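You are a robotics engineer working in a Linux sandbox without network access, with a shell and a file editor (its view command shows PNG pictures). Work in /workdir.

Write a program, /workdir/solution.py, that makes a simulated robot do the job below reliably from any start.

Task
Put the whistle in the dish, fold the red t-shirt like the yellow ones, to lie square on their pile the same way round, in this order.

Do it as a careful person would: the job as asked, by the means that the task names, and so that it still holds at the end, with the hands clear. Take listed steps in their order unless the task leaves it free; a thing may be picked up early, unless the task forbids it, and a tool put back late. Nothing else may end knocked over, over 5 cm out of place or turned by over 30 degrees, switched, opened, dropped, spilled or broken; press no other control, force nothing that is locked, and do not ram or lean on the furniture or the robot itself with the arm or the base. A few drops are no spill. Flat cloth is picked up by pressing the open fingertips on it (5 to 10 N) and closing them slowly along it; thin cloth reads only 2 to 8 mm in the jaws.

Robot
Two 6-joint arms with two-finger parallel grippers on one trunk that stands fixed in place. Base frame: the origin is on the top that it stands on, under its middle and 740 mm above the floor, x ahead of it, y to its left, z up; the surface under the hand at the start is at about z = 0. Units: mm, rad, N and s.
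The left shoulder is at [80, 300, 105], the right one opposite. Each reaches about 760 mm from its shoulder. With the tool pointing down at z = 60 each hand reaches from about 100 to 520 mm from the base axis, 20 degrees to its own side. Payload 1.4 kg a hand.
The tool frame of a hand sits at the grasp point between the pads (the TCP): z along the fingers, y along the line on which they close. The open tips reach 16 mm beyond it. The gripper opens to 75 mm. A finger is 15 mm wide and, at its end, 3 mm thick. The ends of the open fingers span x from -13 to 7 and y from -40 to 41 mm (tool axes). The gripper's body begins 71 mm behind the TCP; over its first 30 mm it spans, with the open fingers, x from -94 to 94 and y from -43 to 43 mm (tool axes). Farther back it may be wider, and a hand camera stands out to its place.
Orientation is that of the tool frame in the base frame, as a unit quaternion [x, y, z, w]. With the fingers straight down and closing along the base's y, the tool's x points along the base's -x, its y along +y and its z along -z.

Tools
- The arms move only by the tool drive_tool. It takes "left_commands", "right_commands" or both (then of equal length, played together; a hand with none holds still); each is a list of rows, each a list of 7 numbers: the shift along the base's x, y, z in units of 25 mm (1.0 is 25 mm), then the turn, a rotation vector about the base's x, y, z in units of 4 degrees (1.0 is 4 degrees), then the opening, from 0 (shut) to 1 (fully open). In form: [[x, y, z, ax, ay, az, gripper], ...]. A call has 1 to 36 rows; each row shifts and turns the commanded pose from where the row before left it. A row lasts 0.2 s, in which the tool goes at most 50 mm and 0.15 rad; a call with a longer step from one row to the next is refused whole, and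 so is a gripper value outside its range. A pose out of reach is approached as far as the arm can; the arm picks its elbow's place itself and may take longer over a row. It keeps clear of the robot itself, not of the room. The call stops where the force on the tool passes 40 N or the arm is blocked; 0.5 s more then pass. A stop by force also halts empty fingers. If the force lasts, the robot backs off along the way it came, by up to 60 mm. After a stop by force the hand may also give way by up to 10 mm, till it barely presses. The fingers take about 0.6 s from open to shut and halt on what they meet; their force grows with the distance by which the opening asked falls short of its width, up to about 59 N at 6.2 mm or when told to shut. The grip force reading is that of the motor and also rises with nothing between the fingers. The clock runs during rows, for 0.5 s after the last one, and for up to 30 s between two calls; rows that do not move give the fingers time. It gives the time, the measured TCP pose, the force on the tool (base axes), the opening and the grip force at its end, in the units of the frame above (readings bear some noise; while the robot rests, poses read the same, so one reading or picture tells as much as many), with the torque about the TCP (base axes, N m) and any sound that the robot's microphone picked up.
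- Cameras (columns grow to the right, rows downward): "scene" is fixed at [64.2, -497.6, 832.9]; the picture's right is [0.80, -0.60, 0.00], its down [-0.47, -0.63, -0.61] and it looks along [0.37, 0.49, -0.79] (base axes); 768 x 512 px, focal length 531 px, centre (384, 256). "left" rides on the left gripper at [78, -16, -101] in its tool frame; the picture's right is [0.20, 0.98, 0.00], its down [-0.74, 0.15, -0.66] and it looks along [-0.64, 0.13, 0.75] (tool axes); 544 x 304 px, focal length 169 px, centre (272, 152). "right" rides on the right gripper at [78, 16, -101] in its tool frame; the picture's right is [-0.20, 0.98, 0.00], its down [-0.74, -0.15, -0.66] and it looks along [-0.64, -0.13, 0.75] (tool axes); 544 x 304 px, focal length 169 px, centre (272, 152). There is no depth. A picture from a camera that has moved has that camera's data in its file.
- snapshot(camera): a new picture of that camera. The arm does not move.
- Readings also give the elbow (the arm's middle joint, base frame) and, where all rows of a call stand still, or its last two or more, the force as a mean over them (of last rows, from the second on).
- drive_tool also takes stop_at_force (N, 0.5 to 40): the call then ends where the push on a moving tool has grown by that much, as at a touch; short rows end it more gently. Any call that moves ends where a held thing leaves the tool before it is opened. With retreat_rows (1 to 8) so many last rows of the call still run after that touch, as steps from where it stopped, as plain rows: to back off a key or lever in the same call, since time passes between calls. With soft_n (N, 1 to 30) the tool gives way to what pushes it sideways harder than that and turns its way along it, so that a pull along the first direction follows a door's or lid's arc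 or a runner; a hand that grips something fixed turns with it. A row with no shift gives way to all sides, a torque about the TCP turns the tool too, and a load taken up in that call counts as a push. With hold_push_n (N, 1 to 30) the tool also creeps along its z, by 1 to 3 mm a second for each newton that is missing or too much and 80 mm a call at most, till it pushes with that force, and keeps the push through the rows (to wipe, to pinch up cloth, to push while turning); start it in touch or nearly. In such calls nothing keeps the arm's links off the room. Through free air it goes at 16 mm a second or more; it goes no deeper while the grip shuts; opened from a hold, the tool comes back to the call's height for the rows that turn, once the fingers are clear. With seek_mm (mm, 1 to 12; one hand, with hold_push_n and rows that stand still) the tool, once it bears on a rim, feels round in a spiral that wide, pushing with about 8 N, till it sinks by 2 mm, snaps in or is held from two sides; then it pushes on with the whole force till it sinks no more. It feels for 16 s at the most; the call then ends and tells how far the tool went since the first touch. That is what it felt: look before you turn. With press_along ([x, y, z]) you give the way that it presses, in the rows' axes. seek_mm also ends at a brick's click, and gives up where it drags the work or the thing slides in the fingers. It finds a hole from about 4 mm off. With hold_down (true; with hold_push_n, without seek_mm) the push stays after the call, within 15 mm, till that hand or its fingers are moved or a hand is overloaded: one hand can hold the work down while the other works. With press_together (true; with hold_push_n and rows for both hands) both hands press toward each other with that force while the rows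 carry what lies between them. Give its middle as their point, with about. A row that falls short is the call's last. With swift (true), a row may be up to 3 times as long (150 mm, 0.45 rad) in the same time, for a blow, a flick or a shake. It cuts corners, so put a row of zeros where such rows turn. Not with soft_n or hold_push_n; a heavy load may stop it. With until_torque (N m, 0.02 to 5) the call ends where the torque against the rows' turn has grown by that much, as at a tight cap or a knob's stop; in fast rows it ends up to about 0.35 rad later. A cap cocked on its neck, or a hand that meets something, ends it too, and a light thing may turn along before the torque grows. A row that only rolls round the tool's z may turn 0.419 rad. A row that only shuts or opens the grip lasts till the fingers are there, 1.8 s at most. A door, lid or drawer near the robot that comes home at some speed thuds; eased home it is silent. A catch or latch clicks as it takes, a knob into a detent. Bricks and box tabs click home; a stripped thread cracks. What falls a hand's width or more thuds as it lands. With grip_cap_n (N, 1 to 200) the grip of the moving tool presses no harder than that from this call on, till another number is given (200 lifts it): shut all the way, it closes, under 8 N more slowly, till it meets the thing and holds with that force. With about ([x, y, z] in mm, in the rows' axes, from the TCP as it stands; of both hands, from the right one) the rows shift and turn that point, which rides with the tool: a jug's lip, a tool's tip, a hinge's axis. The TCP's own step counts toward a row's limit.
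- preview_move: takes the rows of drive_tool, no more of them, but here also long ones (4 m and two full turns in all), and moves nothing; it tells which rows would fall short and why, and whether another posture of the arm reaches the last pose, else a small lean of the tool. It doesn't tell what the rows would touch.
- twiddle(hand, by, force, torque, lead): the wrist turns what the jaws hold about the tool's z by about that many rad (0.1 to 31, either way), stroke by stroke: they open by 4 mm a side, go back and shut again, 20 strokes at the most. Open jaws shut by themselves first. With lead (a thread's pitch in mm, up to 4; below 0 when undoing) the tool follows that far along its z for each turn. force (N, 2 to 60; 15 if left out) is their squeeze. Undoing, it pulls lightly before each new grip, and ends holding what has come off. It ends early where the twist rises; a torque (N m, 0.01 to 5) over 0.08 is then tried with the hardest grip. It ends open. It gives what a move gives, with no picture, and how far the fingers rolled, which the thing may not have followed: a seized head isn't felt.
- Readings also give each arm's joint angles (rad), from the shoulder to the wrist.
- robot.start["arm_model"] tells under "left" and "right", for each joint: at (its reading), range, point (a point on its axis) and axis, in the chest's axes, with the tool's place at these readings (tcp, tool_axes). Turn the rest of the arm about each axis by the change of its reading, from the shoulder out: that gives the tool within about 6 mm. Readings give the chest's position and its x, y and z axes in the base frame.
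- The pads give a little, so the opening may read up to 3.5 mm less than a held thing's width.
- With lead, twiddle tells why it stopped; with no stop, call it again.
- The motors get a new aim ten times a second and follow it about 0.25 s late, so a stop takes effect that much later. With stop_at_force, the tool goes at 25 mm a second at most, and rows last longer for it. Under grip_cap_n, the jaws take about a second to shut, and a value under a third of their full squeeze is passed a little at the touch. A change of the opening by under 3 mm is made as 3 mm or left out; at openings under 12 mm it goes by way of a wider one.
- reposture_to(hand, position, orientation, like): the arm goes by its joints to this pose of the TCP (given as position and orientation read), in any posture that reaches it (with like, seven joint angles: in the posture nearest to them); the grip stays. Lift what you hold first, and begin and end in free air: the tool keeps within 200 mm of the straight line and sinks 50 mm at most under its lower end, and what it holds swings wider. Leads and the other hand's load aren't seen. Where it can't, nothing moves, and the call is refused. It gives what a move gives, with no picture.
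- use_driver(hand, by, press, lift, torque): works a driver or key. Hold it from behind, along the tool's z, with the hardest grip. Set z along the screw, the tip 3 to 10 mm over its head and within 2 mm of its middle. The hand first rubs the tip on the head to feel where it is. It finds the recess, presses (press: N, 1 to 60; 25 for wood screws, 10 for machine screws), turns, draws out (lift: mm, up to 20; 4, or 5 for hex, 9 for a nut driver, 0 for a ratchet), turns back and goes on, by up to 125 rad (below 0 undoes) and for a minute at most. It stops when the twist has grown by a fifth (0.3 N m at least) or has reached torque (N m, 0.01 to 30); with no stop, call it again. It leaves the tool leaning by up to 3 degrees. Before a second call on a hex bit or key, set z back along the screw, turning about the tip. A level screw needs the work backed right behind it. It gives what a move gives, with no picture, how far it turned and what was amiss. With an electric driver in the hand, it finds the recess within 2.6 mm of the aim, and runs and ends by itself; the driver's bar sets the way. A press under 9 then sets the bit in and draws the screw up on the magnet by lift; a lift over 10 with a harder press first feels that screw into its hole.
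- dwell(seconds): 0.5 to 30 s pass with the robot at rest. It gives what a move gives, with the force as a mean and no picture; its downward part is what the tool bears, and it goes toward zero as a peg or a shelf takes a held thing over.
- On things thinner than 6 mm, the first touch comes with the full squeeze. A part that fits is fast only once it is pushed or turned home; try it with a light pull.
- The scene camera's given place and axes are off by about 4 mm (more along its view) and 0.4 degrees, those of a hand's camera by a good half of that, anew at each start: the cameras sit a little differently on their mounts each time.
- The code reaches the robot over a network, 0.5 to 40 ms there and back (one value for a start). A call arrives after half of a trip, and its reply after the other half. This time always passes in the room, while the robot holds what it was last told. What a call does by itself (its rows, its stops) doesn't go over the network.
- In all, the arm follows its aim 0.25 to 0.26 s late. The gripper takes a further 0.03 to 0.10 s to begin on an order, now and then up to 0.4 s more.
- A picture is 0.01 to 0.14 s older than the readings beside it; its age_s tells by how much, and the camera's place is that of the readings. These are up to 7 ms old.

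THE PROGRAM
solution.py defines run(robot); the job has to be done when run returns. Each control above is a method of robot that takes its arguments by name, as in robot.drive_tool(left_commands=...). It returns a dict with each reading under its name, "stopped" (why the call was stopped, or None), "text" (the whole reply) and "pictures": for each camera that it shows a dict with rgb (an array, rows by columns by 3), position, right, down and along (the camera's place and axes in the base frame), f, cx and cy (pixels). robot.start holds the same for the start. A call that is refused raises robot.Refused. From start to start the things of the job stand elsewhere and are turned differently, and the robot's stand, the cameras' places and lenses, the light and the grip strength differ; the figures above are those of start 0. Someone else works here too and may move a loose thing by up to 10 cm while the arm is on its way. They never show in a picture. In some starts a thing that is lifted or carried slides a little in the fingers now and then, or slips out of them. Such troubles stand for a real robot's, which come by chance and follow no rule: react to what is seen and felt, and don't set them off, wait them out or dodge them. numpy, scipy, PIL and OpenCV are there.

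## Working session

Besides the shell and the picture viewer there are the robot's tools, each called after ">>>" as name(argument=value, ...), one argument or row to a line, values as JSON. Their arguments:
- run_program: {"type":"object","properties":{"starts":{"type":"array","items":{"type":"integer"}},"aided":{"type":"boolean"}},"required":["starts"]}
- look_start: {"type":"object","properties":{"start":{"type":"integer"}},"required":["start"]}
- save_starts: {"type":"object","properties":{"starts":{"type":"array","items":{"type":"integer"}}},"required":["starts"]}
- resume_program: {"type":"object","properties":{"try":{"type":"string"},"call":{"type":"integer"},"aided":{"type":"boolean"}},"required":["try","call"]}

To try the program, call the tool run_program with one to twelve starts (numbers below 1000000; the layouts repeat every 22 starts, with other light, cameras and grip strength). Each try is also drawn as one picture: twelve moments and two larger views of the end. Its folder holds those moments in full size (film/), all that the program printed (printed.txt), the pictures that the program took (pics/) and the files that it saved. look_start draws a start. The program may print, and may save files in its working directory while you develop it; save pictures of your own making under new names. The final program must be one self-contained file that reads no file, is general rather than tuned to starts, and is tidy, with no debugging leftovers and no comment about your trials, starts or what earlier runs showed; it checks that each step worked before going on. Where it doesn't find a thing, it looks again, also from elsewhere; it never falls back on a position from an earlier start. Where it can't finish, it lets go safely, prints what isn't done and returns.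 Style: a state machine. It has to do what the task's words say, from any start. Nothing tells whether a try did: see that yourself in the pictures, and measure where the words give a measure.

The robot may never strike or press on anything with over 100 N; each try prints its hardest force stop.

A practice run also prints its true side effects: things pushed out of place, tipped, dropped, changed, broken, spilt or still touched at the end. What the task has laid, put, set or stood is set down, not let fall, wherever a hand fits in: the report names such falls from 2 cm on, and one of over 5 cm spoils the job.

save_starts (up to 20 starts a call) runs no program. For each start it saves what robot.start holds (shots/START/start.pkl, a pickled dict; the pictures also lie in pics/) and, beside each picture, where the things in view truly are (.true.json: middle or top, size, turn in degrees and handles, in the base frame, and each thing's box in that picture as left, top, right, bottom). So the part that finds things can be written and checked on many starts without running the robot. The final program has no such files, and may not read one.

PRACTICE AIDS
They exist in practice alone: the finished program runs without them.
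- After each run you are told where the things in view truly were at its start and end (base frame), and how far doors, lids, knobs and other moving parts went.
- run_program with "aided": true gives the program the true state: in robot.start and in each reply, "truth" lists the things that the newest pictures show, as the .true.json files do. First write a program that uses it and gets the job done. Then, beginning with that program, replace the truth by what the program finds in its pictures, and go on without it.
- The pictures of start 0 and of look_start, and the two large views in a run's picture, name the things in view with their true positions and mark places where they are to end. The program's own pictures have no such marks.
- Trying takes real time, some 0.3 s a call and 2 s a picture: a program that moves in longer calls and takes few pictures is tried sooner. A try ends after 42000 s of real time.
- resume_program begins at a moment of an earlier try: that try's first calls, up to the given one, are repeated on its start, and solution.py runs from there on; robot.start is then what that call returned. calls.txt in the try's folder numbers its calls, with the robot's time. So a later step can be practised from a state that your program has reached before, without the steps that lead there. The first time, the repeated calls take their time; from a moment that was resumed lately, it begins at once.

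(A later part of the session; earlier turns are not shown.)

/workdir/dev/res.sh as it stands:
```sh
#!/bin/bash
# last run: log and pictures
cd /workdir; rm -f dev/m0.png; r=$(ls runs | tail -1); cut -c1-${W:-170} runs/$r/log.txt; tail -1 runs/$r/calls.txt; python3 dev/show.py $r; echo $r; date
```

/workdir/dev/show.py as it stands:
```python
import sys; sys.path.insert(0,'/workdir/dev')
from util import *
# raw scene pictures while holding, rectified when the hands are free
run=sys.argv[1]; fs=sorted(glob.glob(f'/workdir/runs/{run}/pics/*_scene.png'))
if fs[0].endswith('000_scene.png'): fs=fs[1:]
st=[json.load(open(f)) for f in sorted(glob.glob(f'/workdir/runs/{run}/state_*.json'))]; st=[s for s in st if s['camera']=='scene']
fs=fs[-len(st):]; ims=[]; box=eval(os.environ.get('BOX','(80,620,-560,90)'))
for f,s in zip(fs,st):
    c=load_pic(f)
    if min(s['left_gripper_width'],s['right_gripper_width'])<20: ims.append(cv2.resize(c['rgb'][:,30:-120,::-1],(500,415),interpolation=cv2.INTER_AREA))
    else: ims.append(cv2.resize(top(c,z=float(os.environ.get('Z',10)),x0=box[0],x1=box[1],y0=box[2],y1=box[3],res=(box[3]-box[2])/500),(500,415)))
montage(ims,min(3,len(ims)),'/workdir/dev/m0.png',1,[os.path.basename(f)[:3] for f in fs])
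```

>>> resume_program(
  try="028_start4",
  call=62,
  aided=true,
)

```text
start 4: the program ran to its end; ended at 109 s after 10 calls; force stops 0; side effects: none; picture: runs/029_start4/film.png
truly, at the start (base frame, mm): whistle middle [488.0, 130.0, 11.0], turned 105.0 degrees; dish top [506.0, 265.0, 4.0], turned -18.0 degrees; red t-shirt middle [401.0, -391.0, 28.0], its own corners (two of the hem, then the upper outer ends) [[405.0, -331.0, 36.0], [426.0, -384.0, 1.0], [391.0, -445.0, 1.0], [363.0, -290.0, 15.0]], the middle of its top edge [341.0, -391.0, 2.0], 20% lying open; dish middle [506.0, 265.0, 9.0], turned -18.0 degrees; folded yellow t-shirt middle [289.0, 207.0, 39.0], turned 91.0 degrees; folded yellow t-shirt middle [285.0, 209.0, 18.0], turned 90.0 degrees; laundry board middle [288.0, 208.0, 4.0], turned 91.0 degrees
truly, at the end (base frame, mm): whistle middle [488.0, 130.0, 11.0], turned 105.0 degrees; dish top [506.0, 265.0, 4.0], turned -18.0 degrees; red t-shirt middle [281.0, -139.0, 9.0], its own corners (two of the hem, then the upper outer ends) [[324.0, -364.0, 10.0], [220.0, -346.0, 23.0], [322.0, -24.0, 7.0], [263.0, -31.0, 34.0]], the middle of its top edge [287.0, 55.0, 2.0], 56% lying open
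```

```bash
cd /workdir; W=200 BOX="(100,600,-460,140)" dev/res.sh | grep -v "w[2-7][0-9]\.. g0\|[tr] $"
```

```text
page 1.0273717744582482 {'left': np.float64(-1.3089969389957472), 'right': np.float64(-1.5707963267948966)}
[3] w67 t94.6 | l [488, -63, 25] F[-2, 0, 5] w2.8 g41 | r [415, -338, 19] F[0, -2, 8] w2.3 g58 
[4] w79 t96.1 | l [464, -49, 54] F[-4, 4, -1] w2.8 g41 | r [408, -337, 45] F[3, -1, 0] w2.3 g58 
[5] w98 t98.6 | l [271, -57, 33] F[0, -1, 2] w2.8 g42 | r [321, -346, 34] F[0, 1, 1] w2.3 g58 
[9] snap 1 scene {'own_corners': [[324.0, -364.0, 10.0], [220.0, -346.0, 23.0], [322.0, -24.0, 7.0], [263.0, -31.0, 34.0]], 'neck': [287.0, 55.0, 2.0], 'lies_open': 0.56, 'top_z': 46.0}
72 108.9 s dwell
029_start4
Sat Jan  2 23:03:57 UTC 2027
```

View /workdir/dev/m0.png

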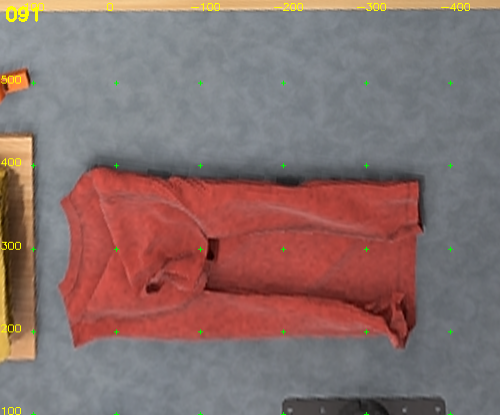

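```bash
cd /workdir; ls; ls dev src runs; wc -l src/*.py dev/*.py
```

```text
dev
pics
runs
shots
solution.py
src
start0
dev:
armmodel.py
ba.py
ba2.py
ba3.py
exp2.py
exp3.py
exp4.py
exp5.py
exp5lib.py
exp6.py
explib.py
fitcaps.py
lib.py
m0.png
m1.png
mk.sh
mock.py
montage.py
res.sh
show.py
tops.py
trace.py
util.py
views.py
z.png

runs:
003_start4
004_start4
005_start20
005_start27
005_start4
006_start16
006_start20
006_start21
006_start22
006_start24
006_start27
006_start28
006_start29
006_start37
006_start39
006_start4
006_start8
007_start26
007_start3
007_start8
007_start9
008_start4
009_start0
009_start1
009_start2
009_start3
010_start4
011_start4
012_start4
013_start4
014_start4
015_start4
016_start4
017_start4
018_start4
019_start4
020_start4
021_start4
022_start4
023_start4
024_start4
025_start4
026_start4
027_start4
028_start4
029_start4

src:
base.py
motion.py
plan.py
  132 src/base.py
  104 src/motion.py
   95 src/plan.py
    2 dev/armmodel.py
   53 dev/ba.py
   44 dev/ba2.py
   31 dev/ba3.py
   38 dev/exp2.py
   76 dev/exp3.py
   43 dev/exp4.py
    4 dev/exp5.py
  208 dev/exp5lib.py
   31 dev/exp6.py
  136 dev/explib.py
   34 dev/fitcaps.py
    3 dev/lib.py
   50 dev/mock.py
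   15 dev/montage.py
   12 dev/show.py
   13 dev/tops.py
   32 dev/trace.py
   27 dev/util.py
   25 dev/views.py
 1208 total
```

```bash
cd /workdir; cat src/base.py src/plan.py src/motion.py
```

```text
from collections import namedtuple

import cv2
import numpy as np
from scipy import ndimage, optimize
from scipy.spatial.transform import Rotation

HANDS = ("left", "right")
UP = np.array([0.0, 0.0, 1.0])
OPEN_MM = 75.0


def vec(*values):
    return np.array(values, float)


def at_height(point, z):
    return vec(point[0], point[1], z)


def norm(v):
    return np.linalg.norm(v, axis=-1)


def unit(v):
    return np.asarray(v, float) / max(norm(v), 1e-9)


def heading(angle):
    return np.stack([np.cos(angle), np.sin(angle), np.zeros_like(angle, float)], axis=-1)


def bearing(v):
    return np.arctan2(v[..., 1], v[..., 0])


def wrap(angle, period=2 * np.pi):
    return (angle + period / 2) % period - period / 2


def other(hand):
    return "left" if hand == "right" else "right"


def turn(rotvec):
    return Rotation.from_rotvec(rotvec).as_matrix()


def turn_between(r0, r1):
    return Rotation.from_matrix(r1 @ r0.T).as_rotvec()


def tool_frame(azimuth, lean=0.0):
    """Fingers down, leaning toward the azimuth and closing across it."""
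    angles = np.stack(np.broadcast_arrays(azimuth, np.pi - lean), axis=-1)
    return Rotation.from_euler("ZY", angles).as_matrix()


def gap(centres, radii, other_centres, other_radii):
    """Least distance between two sets of balls; leading axes are kept."""
    distances = norm(centres[..., :, None, :] - other_centres[..., None, :, :])
    return (distances - radii[:, None] - other_radii).min(axis=(-1, -2))


class Kinematics:
    """One arm: yaw, three parallel pitch joints, wrist swing and tool roll. Takes stacks of poses."""

    UPPER, FORE, WRIST, BEND = 264.0, 252.2, 74.0, 0.2402
    SHOULDER = (20.0, 105.0)
    TOOL = vec(44.0, 0.0, 166.3)
    RADII = vec(45, 45, 51, 55, 55, 55, 55, 45, 52, 52, 52, 52, 25, 64, 26, 26, 26, 8, 10, 36, 10)

    def __init__(self, hand, model):
        self.sign = -1.0 if hand == "left" else 1.0
        self.base = at_height(model["point"][0], 0.0)
        limits = np.delete(np.array(model["range"]), 2, axis=0)
        limits[0] = np.sort(self.sign * limits[0])
        limits[2, 0] = self.BEND + 0.4
        limits[4] -= np.pi / 2
        self.low, self.high = limits.T
        self.hand_balls = np.array([[0, 0, -160], [0, 0, -120], [0, 0, -85], [80, 16 * self.sign, -101],
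                                    [45, 8 * self.sign, -101], [0, 0, -45], [0, 0, -5]])

    def from_readings(self, angles):
        q = np.delete(np.array(angles, float), 2)
        q[4] -= np.pi / 2
        q[[0, 4, 5]] *= self.sign
        return q

    def links(self, q):
        """Shoulder, elbow, wrist, swing joint and TCP, and the tool's axes."""
        yaw, lift, elbow, wrist, swing, roll = np.moveaxis(q, -1, 0)
        out = heading(yaw)
        points = [self.base + self.SHOULDER[0] * out + self.SHOULDER[1] * UP]
        pitches = (lift, lift + elbow - self.BEND, lift + elbow + wrist)
        for length, pitch in zip((self.UPPER, self.FORE, self.WRIST), pitches):
            points.append(points[-1] + length * (np.sin(pitch)[..., None] * out + np.cos(pitch)[..., None] * UP))
        axes = (turn(yaw[..., None] * UP)
                @ Rotation.from_euler("YXZ", np.stack([pitches[2], swing, roll], axis=-1)).as_matrix())
        return points + [points[-1] + axes @ self.TOOL], axes

    def forward(self, q):
        points, axes = self.links(q)
        return points[-1], axes

    def inverse(self, position, axes):
        """Joint angles for a pose, and their least margin to the limits (< 0: out of reach)."""
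        swing = position - axes @ self.TOOL - self.base
        yaw = bearing(swing)
        out = np.einsum("...i,...ij->...j", heading(yaw), axes)
        side = np.einsum("...i,...ij->...j", heading(yaw + np.pi / 2), axes)
        pitch = wrap(np.arctan2(out[..., 2], axes[..., 2, 2]) - 0.75 * np.pi) + 0.75 * np.pi
        r = norm(swing[..., :2]) - self.SHOULDER[0] - self.WRIST * np.sin(pitch)
        z = swing[..., 2] - self.SHOULDER[1] - self.WRIST * np.cos(pitch)
        cosine = (r * r + z * z - self.UPPER ** 2 - self.FORE ** 2) / (2 * self.UPPER * self.FORE)
        elbow = np.arccos(np.clip(cosine, -1, 1))
        lift = np.arctan2(r, z) - np.arctan2(self.FORE * np.sin(elbow), self.UPPER + self.FORE * np.cos(elbow))
        q = np.stack([yaw, lift, elbow + self.BEND, pitch - lift - elbow - self.BEND,
                      -np.arcsin(np.clip(side[..., 2], -1, 1)), np.arctan2(side[..., 0], side[..., 1])], axis=-1)
        return q, np.minimum(q - self.low, self.high - q).min(axis=-1) - np.maximum(cosine - 1, 0)

    def azimuth(self, position):
        return bearing(position - self.base)

    def balls(self, q):
        """Centres of balls of RADII that stand for the arm, from its base to the fingertips."""
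        (shoulder, elbow, wrist, swing, tcp), axes = self.links(q)
        shares = (0.2, 0.4, 0.6, 0.8, 1.0)
        return np.stack([0 * tcp + self.base + z * UP for z in (30, 65)] + [shoulder]
                        + [shoulder + s * (elbow - shoulder) for s in shares]
                        + [elbow + s * (wrist - elbow) for s in shares]
                        + [swing] + [tcp + axes @ ball for ball in self.hand_balls], axis=-2)


class Stuck(Exception):
    """A step could not be planned or did not work."""


Pose = namedtuple("Pose", "position axes grip")


class Planner:
    """Picks tool orientations that are in reach and keep the arms clear of the room and of each other."""

    RADII = Kinematics.RADII
    TILTS = np.concatenate([np.zeros((1, 3))] + [
        np.radians(size) * heading(np.linspace(0, 2 * np.pi, min(4 + size // 2, 30), endpoint=False))
        for size in range(5, 116, 5)])

    def __init__(self, model):
        self.kin = {h: Kinematics(h, model[h]) for h in HANDS}
        self.trunk = np.array([[0.0, 0.0, z] for z in range(20, 800, 50)])
        self.obstacles = self.trunk

    def keep_off(self, points):
        self.obstacles = np.vstack([self.trunk, points])

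    def options(self, hand, positions, axes, costs):
        """The candidates that suit one arm alone, cheapest first: index, cost and balls."""
        kin = self.kin[hand]
        q, margin = kin.inverse(positions, axes)
        index = np.flatnonzero(margin > 0.1)
        if len(index) == 0:
            raise Stuck("a place is out of reach")
        index = index[np.argsort(costs[index])][:200]
        balls = kin.balls(q[index])
        radii = np.maximum(self.RADII, 22)
        own = gap(balls[:, 12:], self.RADII[12:], balls[:, :6], self.RADII[:6])
        room = gap(balls[:, 3:19], radii[3:19], self.obstacles, np.full(len(self.obstacles), 30.0))
        table = (balls[:, 3:19, 2] - radii[3:19]).min(axis=1) - 10
        costs = costs[index] + np.maximum(10 - np.minimum.reduce([own, room, table]), 0) / 10
        order = np.argsort(costs)[:90]
        return index[order], costs[order], balls[order]

    def choose(self, candidates, fixed=None):
        """The cheapest candidate of each hand such that the arms stay apart, and the cost."""
        found = {h: self.options(h, *c) for h, c in candidates.items()}
        hands = list(found)
        first = found[hands[0]]
        second = found[hands[1]] if len(hands) == 2 else (None, np.zeros(1), None if fixed is None else fixed[None])
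        total = first[1][:, None] + second[1]
        best = (np.inf, (0, 0))
        pairs = np.transpose(np.unravel_index(np.argsort(total, axis=None), total.shape))
        for i, j in (part.T for part in np.array_split(pairs, 1 + len(pairs) // 150)):
            if total[i[0], j[0]] >= best[0]:
                break
            apart = 99 if second[2] is None else gap(first[2][i, 7:], self.RADII[7:], second[2][j, 3:], self.RADII[3:])
            costs = total[i, j] + np.maximum(20 - apart, 0) / 10
            best = min(best, (costs.min(), (i[costs.argmin()], j[costs.argmin()])))
        return {h: found[h][0][k] for h, k in zip(hands, best[1])}, best[0]

    def carry(self, positions, azimuths, grip=0.0, fixed=None):
        """Poses at these positions, as upright and as near to these azimuths as the arms allow."""
        candidates = {}
        for hand, position in positions.items():
            own = self.kin[hand].azimuth(position)
            azimuth = own + np.clip(wrap(azimuths[hand] - own), -1.75, 1.75)
            candidates[hand] = (position, turn(self.TILTS) @ tool_frame(azimuth), norm(self.TILTS))
        picks, _ = self.choose(candidates, fixed)
        return {h: Pose(positions[h], candidates[h][1][k], grip) for h, k in picks.items()}

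    def pinch(self, points, closing, later=None, strictness=1.0, fixed=None):
        """Poses with both fingertips on the points, closing near this direction; their azimuths; the cost.

        later gives, for each hand, where it will go and how far it should have turned by then."""
        steps = np.meshgrid(np.radians(np.arange(-180, 180, 15)), np.radians(np.arange(-30, 41, 5)))
        azimuth, lean = closing + steps[0].ravel(), steps[1].ravel()
        axes = tool_frame(azimuth, lean)
        candidates = {}
        for hand, point in points.items():
            kin = self.kin[hand]
            costs = (strictness * np.abs(wrap(azimuth + np.pi / 2 - closing, np.pi)) + np.abs(lean)
                     + 0.1 * np.abs(wrap(azimuth - kin.azimuth(point))))
            if later:
                goal, swing = later[hand]
                costs += 0.5 * np.maximum(np.abs(wrap(azimuth + swing - kin.azimuth(goal))) - 1.75, 0)
            hover = kin.inverse(point + 60 * UP, axes)[1]
            candidates[hand] = (point - 10 * axes[:, :, 2] * vec(1, 1, 0), axes, costs + 0.2 * (hover < 0.1))
        picks, cost = self.choose(candidates, fixed)
        return ({h: Pose(candidates[h][0][k], axes[k], 0.0) for h, k in picks.items()},
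                {h: azimuth[k] for h, k in picks.items()}, cost)

    def raised(self, pose, hand, shift):
        """The pose shifted, leaning no more than it has to for that."""
        position, axes = pose.position + shift, turn(self.TILTS) @ pose.axes
        pick = self.options(hand, position, axes, norm(self.TILTS))[0][0]
        return Pose(position, axes[pick], pose.grip)


class Arms:
    """Plays paths of tool poses on both arms and keeps the newest readings."""

    LINE, QUICK = (48.0, 0.14), (100.0, 0.3)

    def __init__(self, robot):
        self.robot = robot
        self.readings = robot.start
        self.plan = Planner(robot.start["arm_model"])
        self.kin = self.plan.kin
        self.grip = {h: min(self.width(h) / OPEN_MM, 1.0) for h in HANDS}
        self.preload = {}

    def read(self, hand, name):
        return np.array(self.readings[f"{hand}_{name}"], float)

    def width(self, hand):
        return float(self.read(hand, "gripper_width"))

    def pose(self, hand):
        axes = Rotation.from_quat(self.read(hand, "orientation")).as_matrix()
        return Pose(self.read(hand, "position"), axes, self.grip[hand])

    def joints(self, hand):
        return self.kin[hand].from_readings(self.read(hand, "joint angles"))

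    def path(self, goals, start=None, pace=LINE, by_joints=False):
        """Rows of poses that take the hands to their goals together."""
        start = start or {h: self.pose(h) for h in goals}

        def poses(hand, count):
            a, b, kin = start[hand], goals[hand], self.kin[hand]
            shares = np.arange(count + 1) / count
            if by_joints:
                qa, qb = kin.inverse(*a[:2])[0], kin.inverse(*b[:2])[0]
                return [Pose(*kin.forward(qa + (qb - qa) * s), b.grip) for s in shares]
            swing = turn_between(a.axes, b.axes)
            return [Pose(a.position + (b.position - a.position) * s, turn(swing * s) @ a.axes, b.grip)
                    for s in shares]

        count = 1
        while True:
            tracks = {h: poses(h, count) for h in goals}
            excess = max(max(norm(b.position - a.position) / pace[0],
                             norm(turn_between(a.axes, b.axes)) / pace[1])
                         for track in tracks.values() for a, b in zip(track, track[1:]))
            if excess <= 1:
                return [{h: tracks[h][k] for h in goals} for k in range(1, count + 1)]
            count = max(count + 1, int(count * excess))

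    def through(self, stops, start=None, **how):
        """One path through several sets of goals."""
        rows = []
        for goals in stops:
            rows += self.path(goals, rows[-1] if rows else start, **how)
        return rows

    def commands(self, rows, start):
        result = {}
        for hand in rows[0]:
            track = [start[hand]] + [row[hand] for row in rows]
            result[f"{hand}_commands"] = [
                [*map(float, (b.position - a.position) / 25),
                 *map(float, np.degrees(turn_between(a.axes, b.axes)) / 4), float(b.grip)]
                for a, b in zip(track, track[1:])]
        return result

    def feasible(self, rows):
        """Whether the robot finds every row in reach and clear of itself."""
        rows = rows[::-1][::1 + (len(rows) - 1) // 36][::-1]
        try:
            reply = self.robot.preview_move(**self.commands(rows, {h: self.pose(h) for h in rows[0]}))
        except self.robot.Refused:
            return False
        return "short" not in reply["text"]

    def play(self, rows, slack=30.0, **options):
        start = {h: self.pose(h) for h in rows[0]}
        start = {h: p._replace(position=p.position - self.preload.pop(h, 0.0) * UP) for h, p in start.items()}
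        for first in range(0, len(rows), 36):
            part = rows[first:first + 36]
            commands = self.commands(part, start)
            steps = np.abs(np.concatenate(list(commands.values())))
            long = (norm(steps[:, :3]).max() > 1.98
                    or norm(steps[:, 3:6]).max() > 2.1)
            self.readings = self.robot.drive_tool(**commands, **options, **({"swift": True} if long else {}))
            start = part[-1]
            self.grip.update({h: start[h].grip for h in start})
            if self.readings["stopped"]:
                raise Stuck(self.readings["stopped"])
            if any(norm(self.pose(h).position - start[h].position) > slack for h in start):
                raise Stuck("a hand fell short of its goal")

    def move(self, *stops, **how):
        self.play(self.through(stops, **how))

    def shifted(self, hands, shift, grip=None):
        poses = {h: self.pose(h) for h in hands}
        return {h: Pose(p.position + shift, p.axes, p.grip if grip is None else grip) for h, p in poses.items()}

    def set_grip(self, hands, grip, **options):
        self.play([self.shifted(hands, 0.0, grip)], **options)
```

```bash
cd /workdir; cat dev/exp5lib.py; echo ------; cat dev/exp5.py; echo ------; cat dev/mk.sh dev/res.sh
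```

```text
PARK={'left':vec(1.0,-.3,1.0,1.3,0,0),'right':vec(-1.0,-.3,1.0,1.3,0,0)}
def setup(robot):
    robot=Traced(robot); A=Arms(robot)
    A.plan.keep_off(np.array([[289+x,207+y,22] for x in (-90,-30,30,90) for y in (-70,0,70)]))
    return robot,A
def park(A,hands=HANDS):
    A.move({h:Pose(*A.kin[h].forward(PARK[h]),.5) for h in hands},pace=A.QUICK,by_joints=True)
def pinch(A,T,g=.5,push=6,snap=True,rows=4):
    T={h:p._replace(grip=g) for h,p in T.items()}
    A.move({h:A.plan.raised(p,h,60*UP-30*p.axes[:,2]*vec(1,1,0)) for h,p in T.items()},pace=A.QUICK,by_joints=True)
    if snap:
        for h in T: A.robot.snapshot(camera=h)
    r=A.path({h:A.plan.raised(p,h,24*UP) for h,p in T.items()},pace=(25,.14)); r+=A.path(T,r[-1],pace=(8.1,.14))
    A.play(r)
    A.play([A.shifted(T,0.,g)]*3+[A.shifted(T,vec(1.,0,0)*(k%2),g*(1-k/rows)) for k in range(1,rows+1)]+[A.shifted(T,0.,0)],hold_push_n=push,press_along=[0,0,-1])
    A.preload={h:16 for h in T}
    if snap:
        for h in T: A.robot.snapshot(camera=h)
def arc(a,b,height,z1,n=6,z0=20):
    return [vec(*(a+(b-a)*(1-np.cos(t))/2)[:2],z0+(z1-z0)*t/np.pi+height*np.sin(t)) for t in np.linspace(0,np.pi,n+1)]
def release(A,hands,g=.45):
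    A.set_grip(hands,g)
    lift(A,hands)
def lift(A,hands):
    P={h:A.pose(h) for h in hands}
    out={h:heading(A.kin[h].azimuth(p.position))*max(0,150-norm((p.position-A.kin[h].base)[:2])) for h,p in P.items()}
    A.move({h:A.plan.raised(p,h,-25*p.axes[:,2]+.4*out[h]) for h,p in P.items()},{h:A.plan.raised(p,h,-30*p.axes[:,2]+45*UP+out[h]) for h,p in P.items()},pace=(30,.14))
def fold(A,moves,closing,z1=32,g=.5,hk=.4,z=22,step=40,weight=1.0):
    P={h:arc(vec(*a,0),vec(*b,0),hk*norm(vec(*a)-vec(*b)),z1,z0=z) for h,(a,b) in moves.items()}
    T,az,cost=A.plan.pinch({h:P[h][0] for h in moves},closing,{h:(P[h][-1],0) for h in moves},weight); log('fold',cost,az)
    stops=[A.plan.carry({h:P[h][k] for h in moves},az) for k in range(1,7)]
    pinch(A,T,g=g,snap=False,push=7)
    A.move(*stops,pace=(step,.14))
    release(A,list(moves),.35)
    park(A,list(moves)); A.robot.snapshot(camera='scene')
def relay(A,pl,pr,yc,L,x_end,speed=60,closing=None,g=.5,n=4):
    pl,pr=vec(*pl,22),vec(*pr,22); d=pl-pr; a0=bearing(d); w=norm(d)/2; c0=(pl+pr)/2; tw=wrap(np.pi/2-a0)
    T,az,cost=A.plan.pinch({'left':pl,'right':pr},a0+np.pi/2 if closing is None else closing,{h:(vec(x_end,yc+s*w,0),tw) for h,s in (('left',1),('right',-1))},.5); log('relay',cost,az)
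    def both(c,s,w):
        return A.plan.carry({'left':c+heading(a0+tw*s)*w,'right':c-heading(a0+tw*s)*w},{h:az[h]+tw*s for h in HANDS})
    top=vec(400,yc,L+60)
    stops=[both(c0+(top-c0)*s,s,w-5) for s in (.15,.4,.7,1)]
    pinch(A,T,g=g)
    A.move(*stops,pace=(70,.25))
    for k in range(n):
        f=(A.read('right','force')[1]-A.read('left','force')[1])/2
        if f>3: break
        P={h:A.pose(h) for h in HANDS}
        A.move({h:P[h]._replace(position=P[h].position+vec(0,12*s,0)) for h,s in (('left',1),('right',-1))})
    A.robot.snapshot(camera='scene')
    w=(A.pose('left').position[1]-A.pose('right').position[1])/2-3
    a=vec(x_end+L+25,yc,L+35); b=vec(x_end,yc,30)
    rows=A.through([both(a,1,w)],pace=(48,.2))
    rows+=A.through([both(a+(b-a)*s,1,w) for s in (.25,.5,.75,1)],rows[-1],pace=(speed,.25))
    A.play(rows)
    release(A,HANDS); park(A); A.robot.snapshot(camera='scene')
def fold2(A,moves,closing,z1=32,g=.5,hk=.35,z=22,step=40,weight=.6,lift_z=40):
    """moves: hand -> (pick, stretched, goal)"""
    P={h:arc(vec(*m,0),vec(*b,0),hk*norm(vec(*m)-vec(*b)),z1,z0=lift_z) for h,(a,m,b) in moves.items()}
    T,az,cost=A.plan.pinch({h:vec(*moves[h][0],z) for h in moves},closing,{h:(P[h][-1],0) for h in moves},weight); log('fold',cost,az)
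    stops=[A.plan.carry({h:P[h][k] for h in moves},az) for k in range(7)]
    pinch(A,T,g=g,snap=False)
    A.move(stops[0],pace=(20,.14))
    A.robot.snapshot(camera='scene')
    A.move(*stops[1:],pace=(step,.14))
    A.robot.snapshot(camera='scene')
    release(A,list(moves))
    park(A,list(moves)); A.robot.snapshot(camera='scene')
def stretch(A,moves,closing,g=.45,z=22,zl=50,weight=1.,n=4,push=7):
    T,az,cost=A.plan.pinch({h:vec(*moves[h][0],z) for h in moves},closing,None,weight); log('stretch',cost,az)
    pinch(A,T,g=g,snap=False,push=push)
    if min(A.width(h) for h in moves)<1: log('EMPTY'); return False
    G={h:vec(*moves[h][1],zl) for h in moves}; d=unit(G['left']-G['right'])
    A.move(A.plan.carry({h:at_height(T[h].position,zl) for h in moves},az),A.plan.carry(G,az),pace=(25,.14))
    for k in range(n):
        f=(A.read('right','force')-A.read('left','force'))@d/2
        if f>3: break
        G={h:G[h]+8*s*d for h,s in (('left',1),('right',-1))}
        A.move(A.plan.carry(G,az))
    A.robot.snapshot(camera='scene')
    A.move(A.plan.carry({h:at_height(G[h]-4*s*d,26) for h,s in (('left',1),('right',-1))},az),pace=(15,.14))
    release(A,list(moves),.35); park(A); A.robot.snapshot(camera='scene')
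    return True
def page(A,moves,z1=28,g=.45,hk=.3,z=22,tip=.6,step=35,weight=1.5,push=7,closing=None,shot=True,n=6):
    """fold with the jaws closing along the move, the hand tipping over as it goes"""
    P={h:arc(vec(*a,0),vec(*b,0),hk*norm(vec(*a)-vec(*b)),z1,n=n,z0=z) for h,(a,b) in moves.items()}
    d=unit(sum(P[h][-1]-P[h][0] for h in moves)*vec(1,1,0))
    T,az,cost=A.plan.pinch({h:P[h][0] for h in moves},bearing(d) if closing is None else closing,{h:(P[h][-1],0) for h in moves},weight); log('page',cost,az)
    stops=[]
    for k in range(1,n+1):
        C={h:(P[h][k],turn(A.plan.TILTS)@turn(np.cross(UP,d)*tip*min(1,k/(n-2)))@tool_frame(az[h]),norm(A.plan.TILTS)) for h in moves}
        picks,_=A.plan.choose(C); stops.append({h:Pose(P[h][k],C[h][1][i],0.) for h,i in picks.items()})
    pinch(A,T,g=g,snap=False,push=push)
    if min(A.width(h) for h in moves)<1: log('EMPTY'); raise Stuck('empty')
    A.move(*stops,pace=(step,.14))
    release(A,list(moves),.3)
    park(A,list(moves))
    if shot: A.robot.snapshot(camera='scene')
def tipped(A,pos,az,rot):
    C={h:(pos[h],turn(A.plan.TILTS)@turn(rot)@tool_frame(az[h]),norm(A.plan.TILTS)) for h in pos}
    picks,_=A.plan.choose(C); return {h:Pose(pos[h],C[h][1][i],0.) for h,i in picks.items()}
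def tuck(A,pl,pr,sign,F=175,g=.45,tip=.5,back=.9,step=45,wide=4):
    P={'left':vec(*pl,22),'right':vec(*pr,22)}; e=unit(P['left']-P['right']); out=sign*np.cross(e,UP)
    T,az,cost=A.plan.pinch(P,bearing(out),None,1.5); log('tuck',cost,az)
    W={'left':wide*e,'right':-wide*e}
    def at(s,tp): return tipped(A,{h:P[h]+W[h]+s*F*(UP-back*out)+4*UP for h in P},az,-np.cross(UP,out)*tp*-1)
    up=[at(.15,0),at(.5,0),at(1,0)]; down=[at(.5,tip/2),at(0,tip)]
    pinch(A,T,g=g,snap=False,push=7)
    if min(A.width(h) for h in P)<1: log('EMPTY'); raise Stuck('empty')
    A.move(*up,pace=(step,.14)); A.robot.snapshot(camera='scene')
    A.move(*down,pace=(step,.14))
    release(A,HANDS,.3); park(A); A.robot.snapshot(camera='scene')
def transfer(A,c,along,offs,pile,L=225,g=.45,push=7,step=45,edge=None):
    """c: middle of the fold line; along: bearing toward the collar; offs: hand -> offset along the line (+ = to be left)"""
    c=vec(*c,24); tw=wrap(np.pi-along)
    def pts(c,s,k=1): return {h:c+heading(along-np.pi/2+tw*s)*o*k for h,o in offs.items()}
    start=vec(pile[0]-97,pile[1],50+L+12); end=vec(pile[0]+102,pile[1],50+36)
    T,az,cost=A.plan.pinch(pts(c,0),along+np.pi/2,{h:(p,tw) for h,p in pts(start,1).items()},1.0); log('transfer',cost,az)
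    top=at_height(c,L+75); over=start+vec(40,0,40)
    def at(c,s,tip=0): return tipped(A,pts(c,s,1.03),{h:A.kin[h].azimuth(p)+np.clip(wrap(az[h]+tw*s-A.kin[h].azimuth(p)),-1.9,1.9) for h,p in pts(c,s).items()},vec(0,tip,0))
    up=[at(at_height(c,70),0),at(top,0)]
    go=[at(top+(over-top)*s+vec(50,0,0)*np.sin(np.pi*s),s) for s in (.25,.5,.75,1)]+[at(start,1)]
    down=[at(start+(end-start)*s,1,0) for s in (.15,.33,.66,1)]
    n=heading(along-np.pi/2); sweep(A,{h:c+n*np.sign(o)*edge for h,o in offs.items()},{h:-n*np.sign(o) for h,o in offs.items()},T)
    if min(A.width(h) for h in offs)<1: log('EMPTY'); raise Stuck('empty')
    A.play(A.path(up[0],pace=(step,.14)),slack=80); A.move(up[1],pace=(step,.14)); A.robot.snapshot(camera='scene')
    A.move(*go,pace=(35,.12)); A.robot.snapshot(camera='scene')
    A.move(*down,pace=(30,.14))
    release(A,list(offs),.3); park(A); A.robot.snapshot(camera='scene')
def scoop_rows(A,h,edge,inward,az,tilt,g,slide,start=10):
    """lower fingertip starts `start` outside the edge and slides inward along the table"""
    R=turn(np.cross(inward,UP)*tilt)@tool_frame(np.array(az),.25 if az==0 else 0.)
    side=R[:,1]*np.sign(-R[:,1]@inward)
    def tcp(tip,g): return tip-16*R[:,2]-side*(g*37.5+1.5)
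    return R,tcp,side
def scoop(A,h,edge,inward,az,tilt,g,slide,start=10,push=3,z=8):
    edge=vec(*edge,z); R,tcp,side=scoop_rows(A,h,edge,inward,az,tilt,g,slide)
    t0=edge-start*inward
    A.move({h:Pose(tcp(t0,g)+60*UP,R,g)},pace=A.QUICK,by_joints=True)
    r=A.path({h:Pose(tcp(t0,g)+20*UP,R,g)},pace=(25,.14)); r+=A.path({h:Pose(tcp(t0,g),R,g)},r[-1],pace=(8,.14)); A.play(r)
    P=A.pose(h); rows=[{h:P}]*3; p=P.position
    n=int(np.ceil(slide/8))
    for k in range(n): p=p+inward*slide/n; rows.append({h:Pose(p,R,g)})
    if n: A.play(rows,hold_push_n=push,press_along=[0,0,-1]); A.robot.snapshot(camera=h); P=A.pose(h); p=P.position; rows=[]
    return P,p,rows,side
def swivel(A,pl,pr,c1,tw,g=.35,z=32):
    pl,pr=vec(*pl,22),vec(*pr,22); d=pl-pr; a0=bearing(d); w=norm(d)/2; c0=at_height((pl+pr)/2,z); c1=vec(*c1,z)
    def pts(s): return {'left':c0+(c1-c0)*s+heading(a0+tw*s)*(w+3),'right':c0+(c1-c0)*s-heading(a0+tw*s)*(w+3)}
    T,az,cost=A.plan.pinch({'left':pl,'right':pr},a0,{h:(p,tw) for h,p in pts(1).items()},.3); log('swivel',cost,az)
    stops=[A.plan.carry(pts(s),{h:az[h]+tw*s for h in HANDS}) for s in np.linspace(0,1,7)]
    pinch(A,T,g=g,snap=False,push=6)
    if min(A.width(h) for h in HANDS)<1: log('EMPTY'); raise Stuck('empty')
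    A.play(A.path(stops[0]),slack=80)
    A.move(*stops[1:],pace=(25,.12))
    release(A,HANDS,.25); park(A); A.robot.snapshot(camera='scene')
def sweep(A,edges,inward,T,g=.55,start=10,follow=8,tilt=.1,push=5):
    """T: upright pinch poses; the outer finger starts outside the edge"""
    Q={}
    for h,p in T.items():
        R=turn(np.cross(inward[h],UP)*tilt)@p.axes
        Q[h]=Pose(at_height(edges[h],24)+inward[h]*(g*37.5-start)-16*R[:,2]*vec(1,1,0),R,g)
    A.move({h:A.plan.raised(p,h,60*UP-30*p.axes[:,2]*vec(1,1,0)) for h,p in Q.items()},pace=A.QUICK,by_joints=True)
    r=A.path({h:A.plan.raised(p,h,24*UP) for h,p in Q.items()},pace=(25,.14)); r+=A.path(Q,r[-1],pace=(8.1,.14)); A.play(r)
    for h in Q: A.robot.snapshot(camera=h)
    P={h:A.pose(h) for h in Q}
    A.play([P]*3+[{h:Pose(P[h].position+inward[h]*follow*min(k,4)/4,P[h].axes,g*max(0,1-k/4)) for h in Q} for k in range(1,6)],hold_push_n=push,press_along=[0,0,-1])
    A.preload={h:12 for h in Q}
    for h in Q: A.robot.snapshot(camera=h)
def grasp(A,T,S,g=.45,push=6):
    """T: pinch poses; S: hand -> (edge, inward, R, slide) scoops; both at once"""
    Q={h:p._replace(grip=g) for h,p in T.items()}; side={}
    for h,(edge,inw,R,slide) in S.items():
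        side[h]=R[:,1]*np.sign(-R[:,1]@inw); Q[h]=Pose(vec(*edge,8)-12*inw-16*R[:,2]-side[h]*(.5*37.5+1.5),R,.5)
    A.move({h:A.plan.raised(p,h,60*UP) for h,p in Q.items()},pace=A.QUICK,by_joints=True)
    r=A.path({h:A.plan.raised(p,h,22*UP) for h,p in Q.items()},pace=(25,.14)); r+=A.path(Q,r[-1],pace=(8.1,.14)); A.play(r)
    P={h:A.pose(h) for h in Q}; rows=[P]*3
    for k in range(1,6): rows.append({h:P[h]._replace(position=P[h].position+(S[h][1]*S[h][3]*k/5 if h in S else 0)) for h in Q})
    for k in (1,2,3,4,4): rows.append({h:Pose(rows[7][h].position+(side[h]*19*k/4 if h in S else vec(.3*k,0,0)),P[h].axes,Q[h].grip*(1-k/4)) for h in Q})
    A.play(rows,hold_push_n=push,press_along=[0,0,-1]); A.preload={h:12 for h in Q}
    if min(A.width(h) for h in Q)<1: log('EMPTY'); raise Stuck('empty')
def near_to(A,pos,R):
    C={h:(pos[h],turn(A.plan.TILTS)@R[h],norm(A.plan.TILTS)) for h in pos}
    picks,_=A.plan.choose(C); return {h:Pose(pos[h],C[h][1][i],0.) for h,i in picks.items()}
def let_go(A,hands,g=.3):
    A.set_grip(hands,g); lift(A,hands)
def fliplay(A,pl,edge_r,L,x_end,speed=60):
    Y=vec(0,1,0)
    T,az,cost=A.plan.pinch({'left':vec(*pl,22)},0.,None,1.5)
    grasp(A,T,{'right':(edge_r,Y,turn(vec(.7,0,0))@tool_frame(np.array(0.),.25),36)},push=5)
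    P={h:A.pose(h) for h in HANDS}; R={h:P[h].axes for h in HANDS}; y={h:P[h].position[1]+s*8 for h,s in (('left',1),('right',-1))}
    def both(x,z): return near_to(A,{h:vec(x,y[h],z) for h in HANDS},R)
    A.play(A.path(both(pl[0],70)),slack=80)
    A.move(both(pl[0],200),both(pl[0],L+50),pace=(70,.25)); A.robot.snapshot(camera='scene')
    a=vec(x_end+L+25,L+35); b=vec(x_end,30)
    rows=A.through([both(*a)],pace=(48,.2)); rows+=A.through([both(*(a+(b-a)*s)) for s in (.25,.5,.75,1)],rows[-1],pace=(speed,.25))
    A.play(rows); let_go(A,HANDS); park(A); A.robot.snapshot(camera='scene')
def turn_page(A,sleeve,hem,line,tip=.7,n=6):
    X=vec(1,0,0)
    T,az,cost=A.plan.pinch({'left':vec(*sleeve,22),'right':vec(hem[0]-12,hem[1],22)},0.,None,.8); log('page',cost,az)
    T['right']=T['right']._replace(axes=turn(np.cross(-X,UP)*.1)@T['right'].axes)
    grasp(A,T,{},g=.5,push=6)
    a={'left':vec(*sleeve,0),'right':vec(hem[0]-12,hem[1],0)}
    b={'left':vec(2*line-sleeve[0]+18,sleeve[1]+4,0),'right':vec(2*line-hem[0]+12,hem[1]-6,0)}
    P={h:arc(a[h],b[h],(.42 if h=='left' else .5)*norm(a[h]-b[h]),30,n=n,z0=24) for h in HANDS}
    stops=[tipped(A,{h:P[h][k] for h in HANDS},az,vec(0,-tip*min(1,k/(n-1)),0)) for k in range(1,n+1)]
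    A.play(A.path(stops[0]),slack=80); A.move(*stops[1:],pace=(35,.14))
    let_go(A,HANDS); park(A); A.robot.snapshot(camera='scene')
------
def run(robot):
    robot,A=setup(robot)
    turn_page(A,(485,-60),(428,-338),368)
    robot.dwell(seconds=.5)
------
#!/bin/bash
cd /workdir; cat src/base.py src/plan.py src/motion.py dev/armmodel.py dev/trace.py "$@" > solution.py
#!/bin/bash
# last run: log and pictures
cd /workdir; rm -f dev/m0.png; r=$(ls runs | tail -1); cut -c1-${W:-170} runs/$r/log.txt; tail -1 runs/$r/calls.txt; python3 dev/show.py $r; echo $r; date
```

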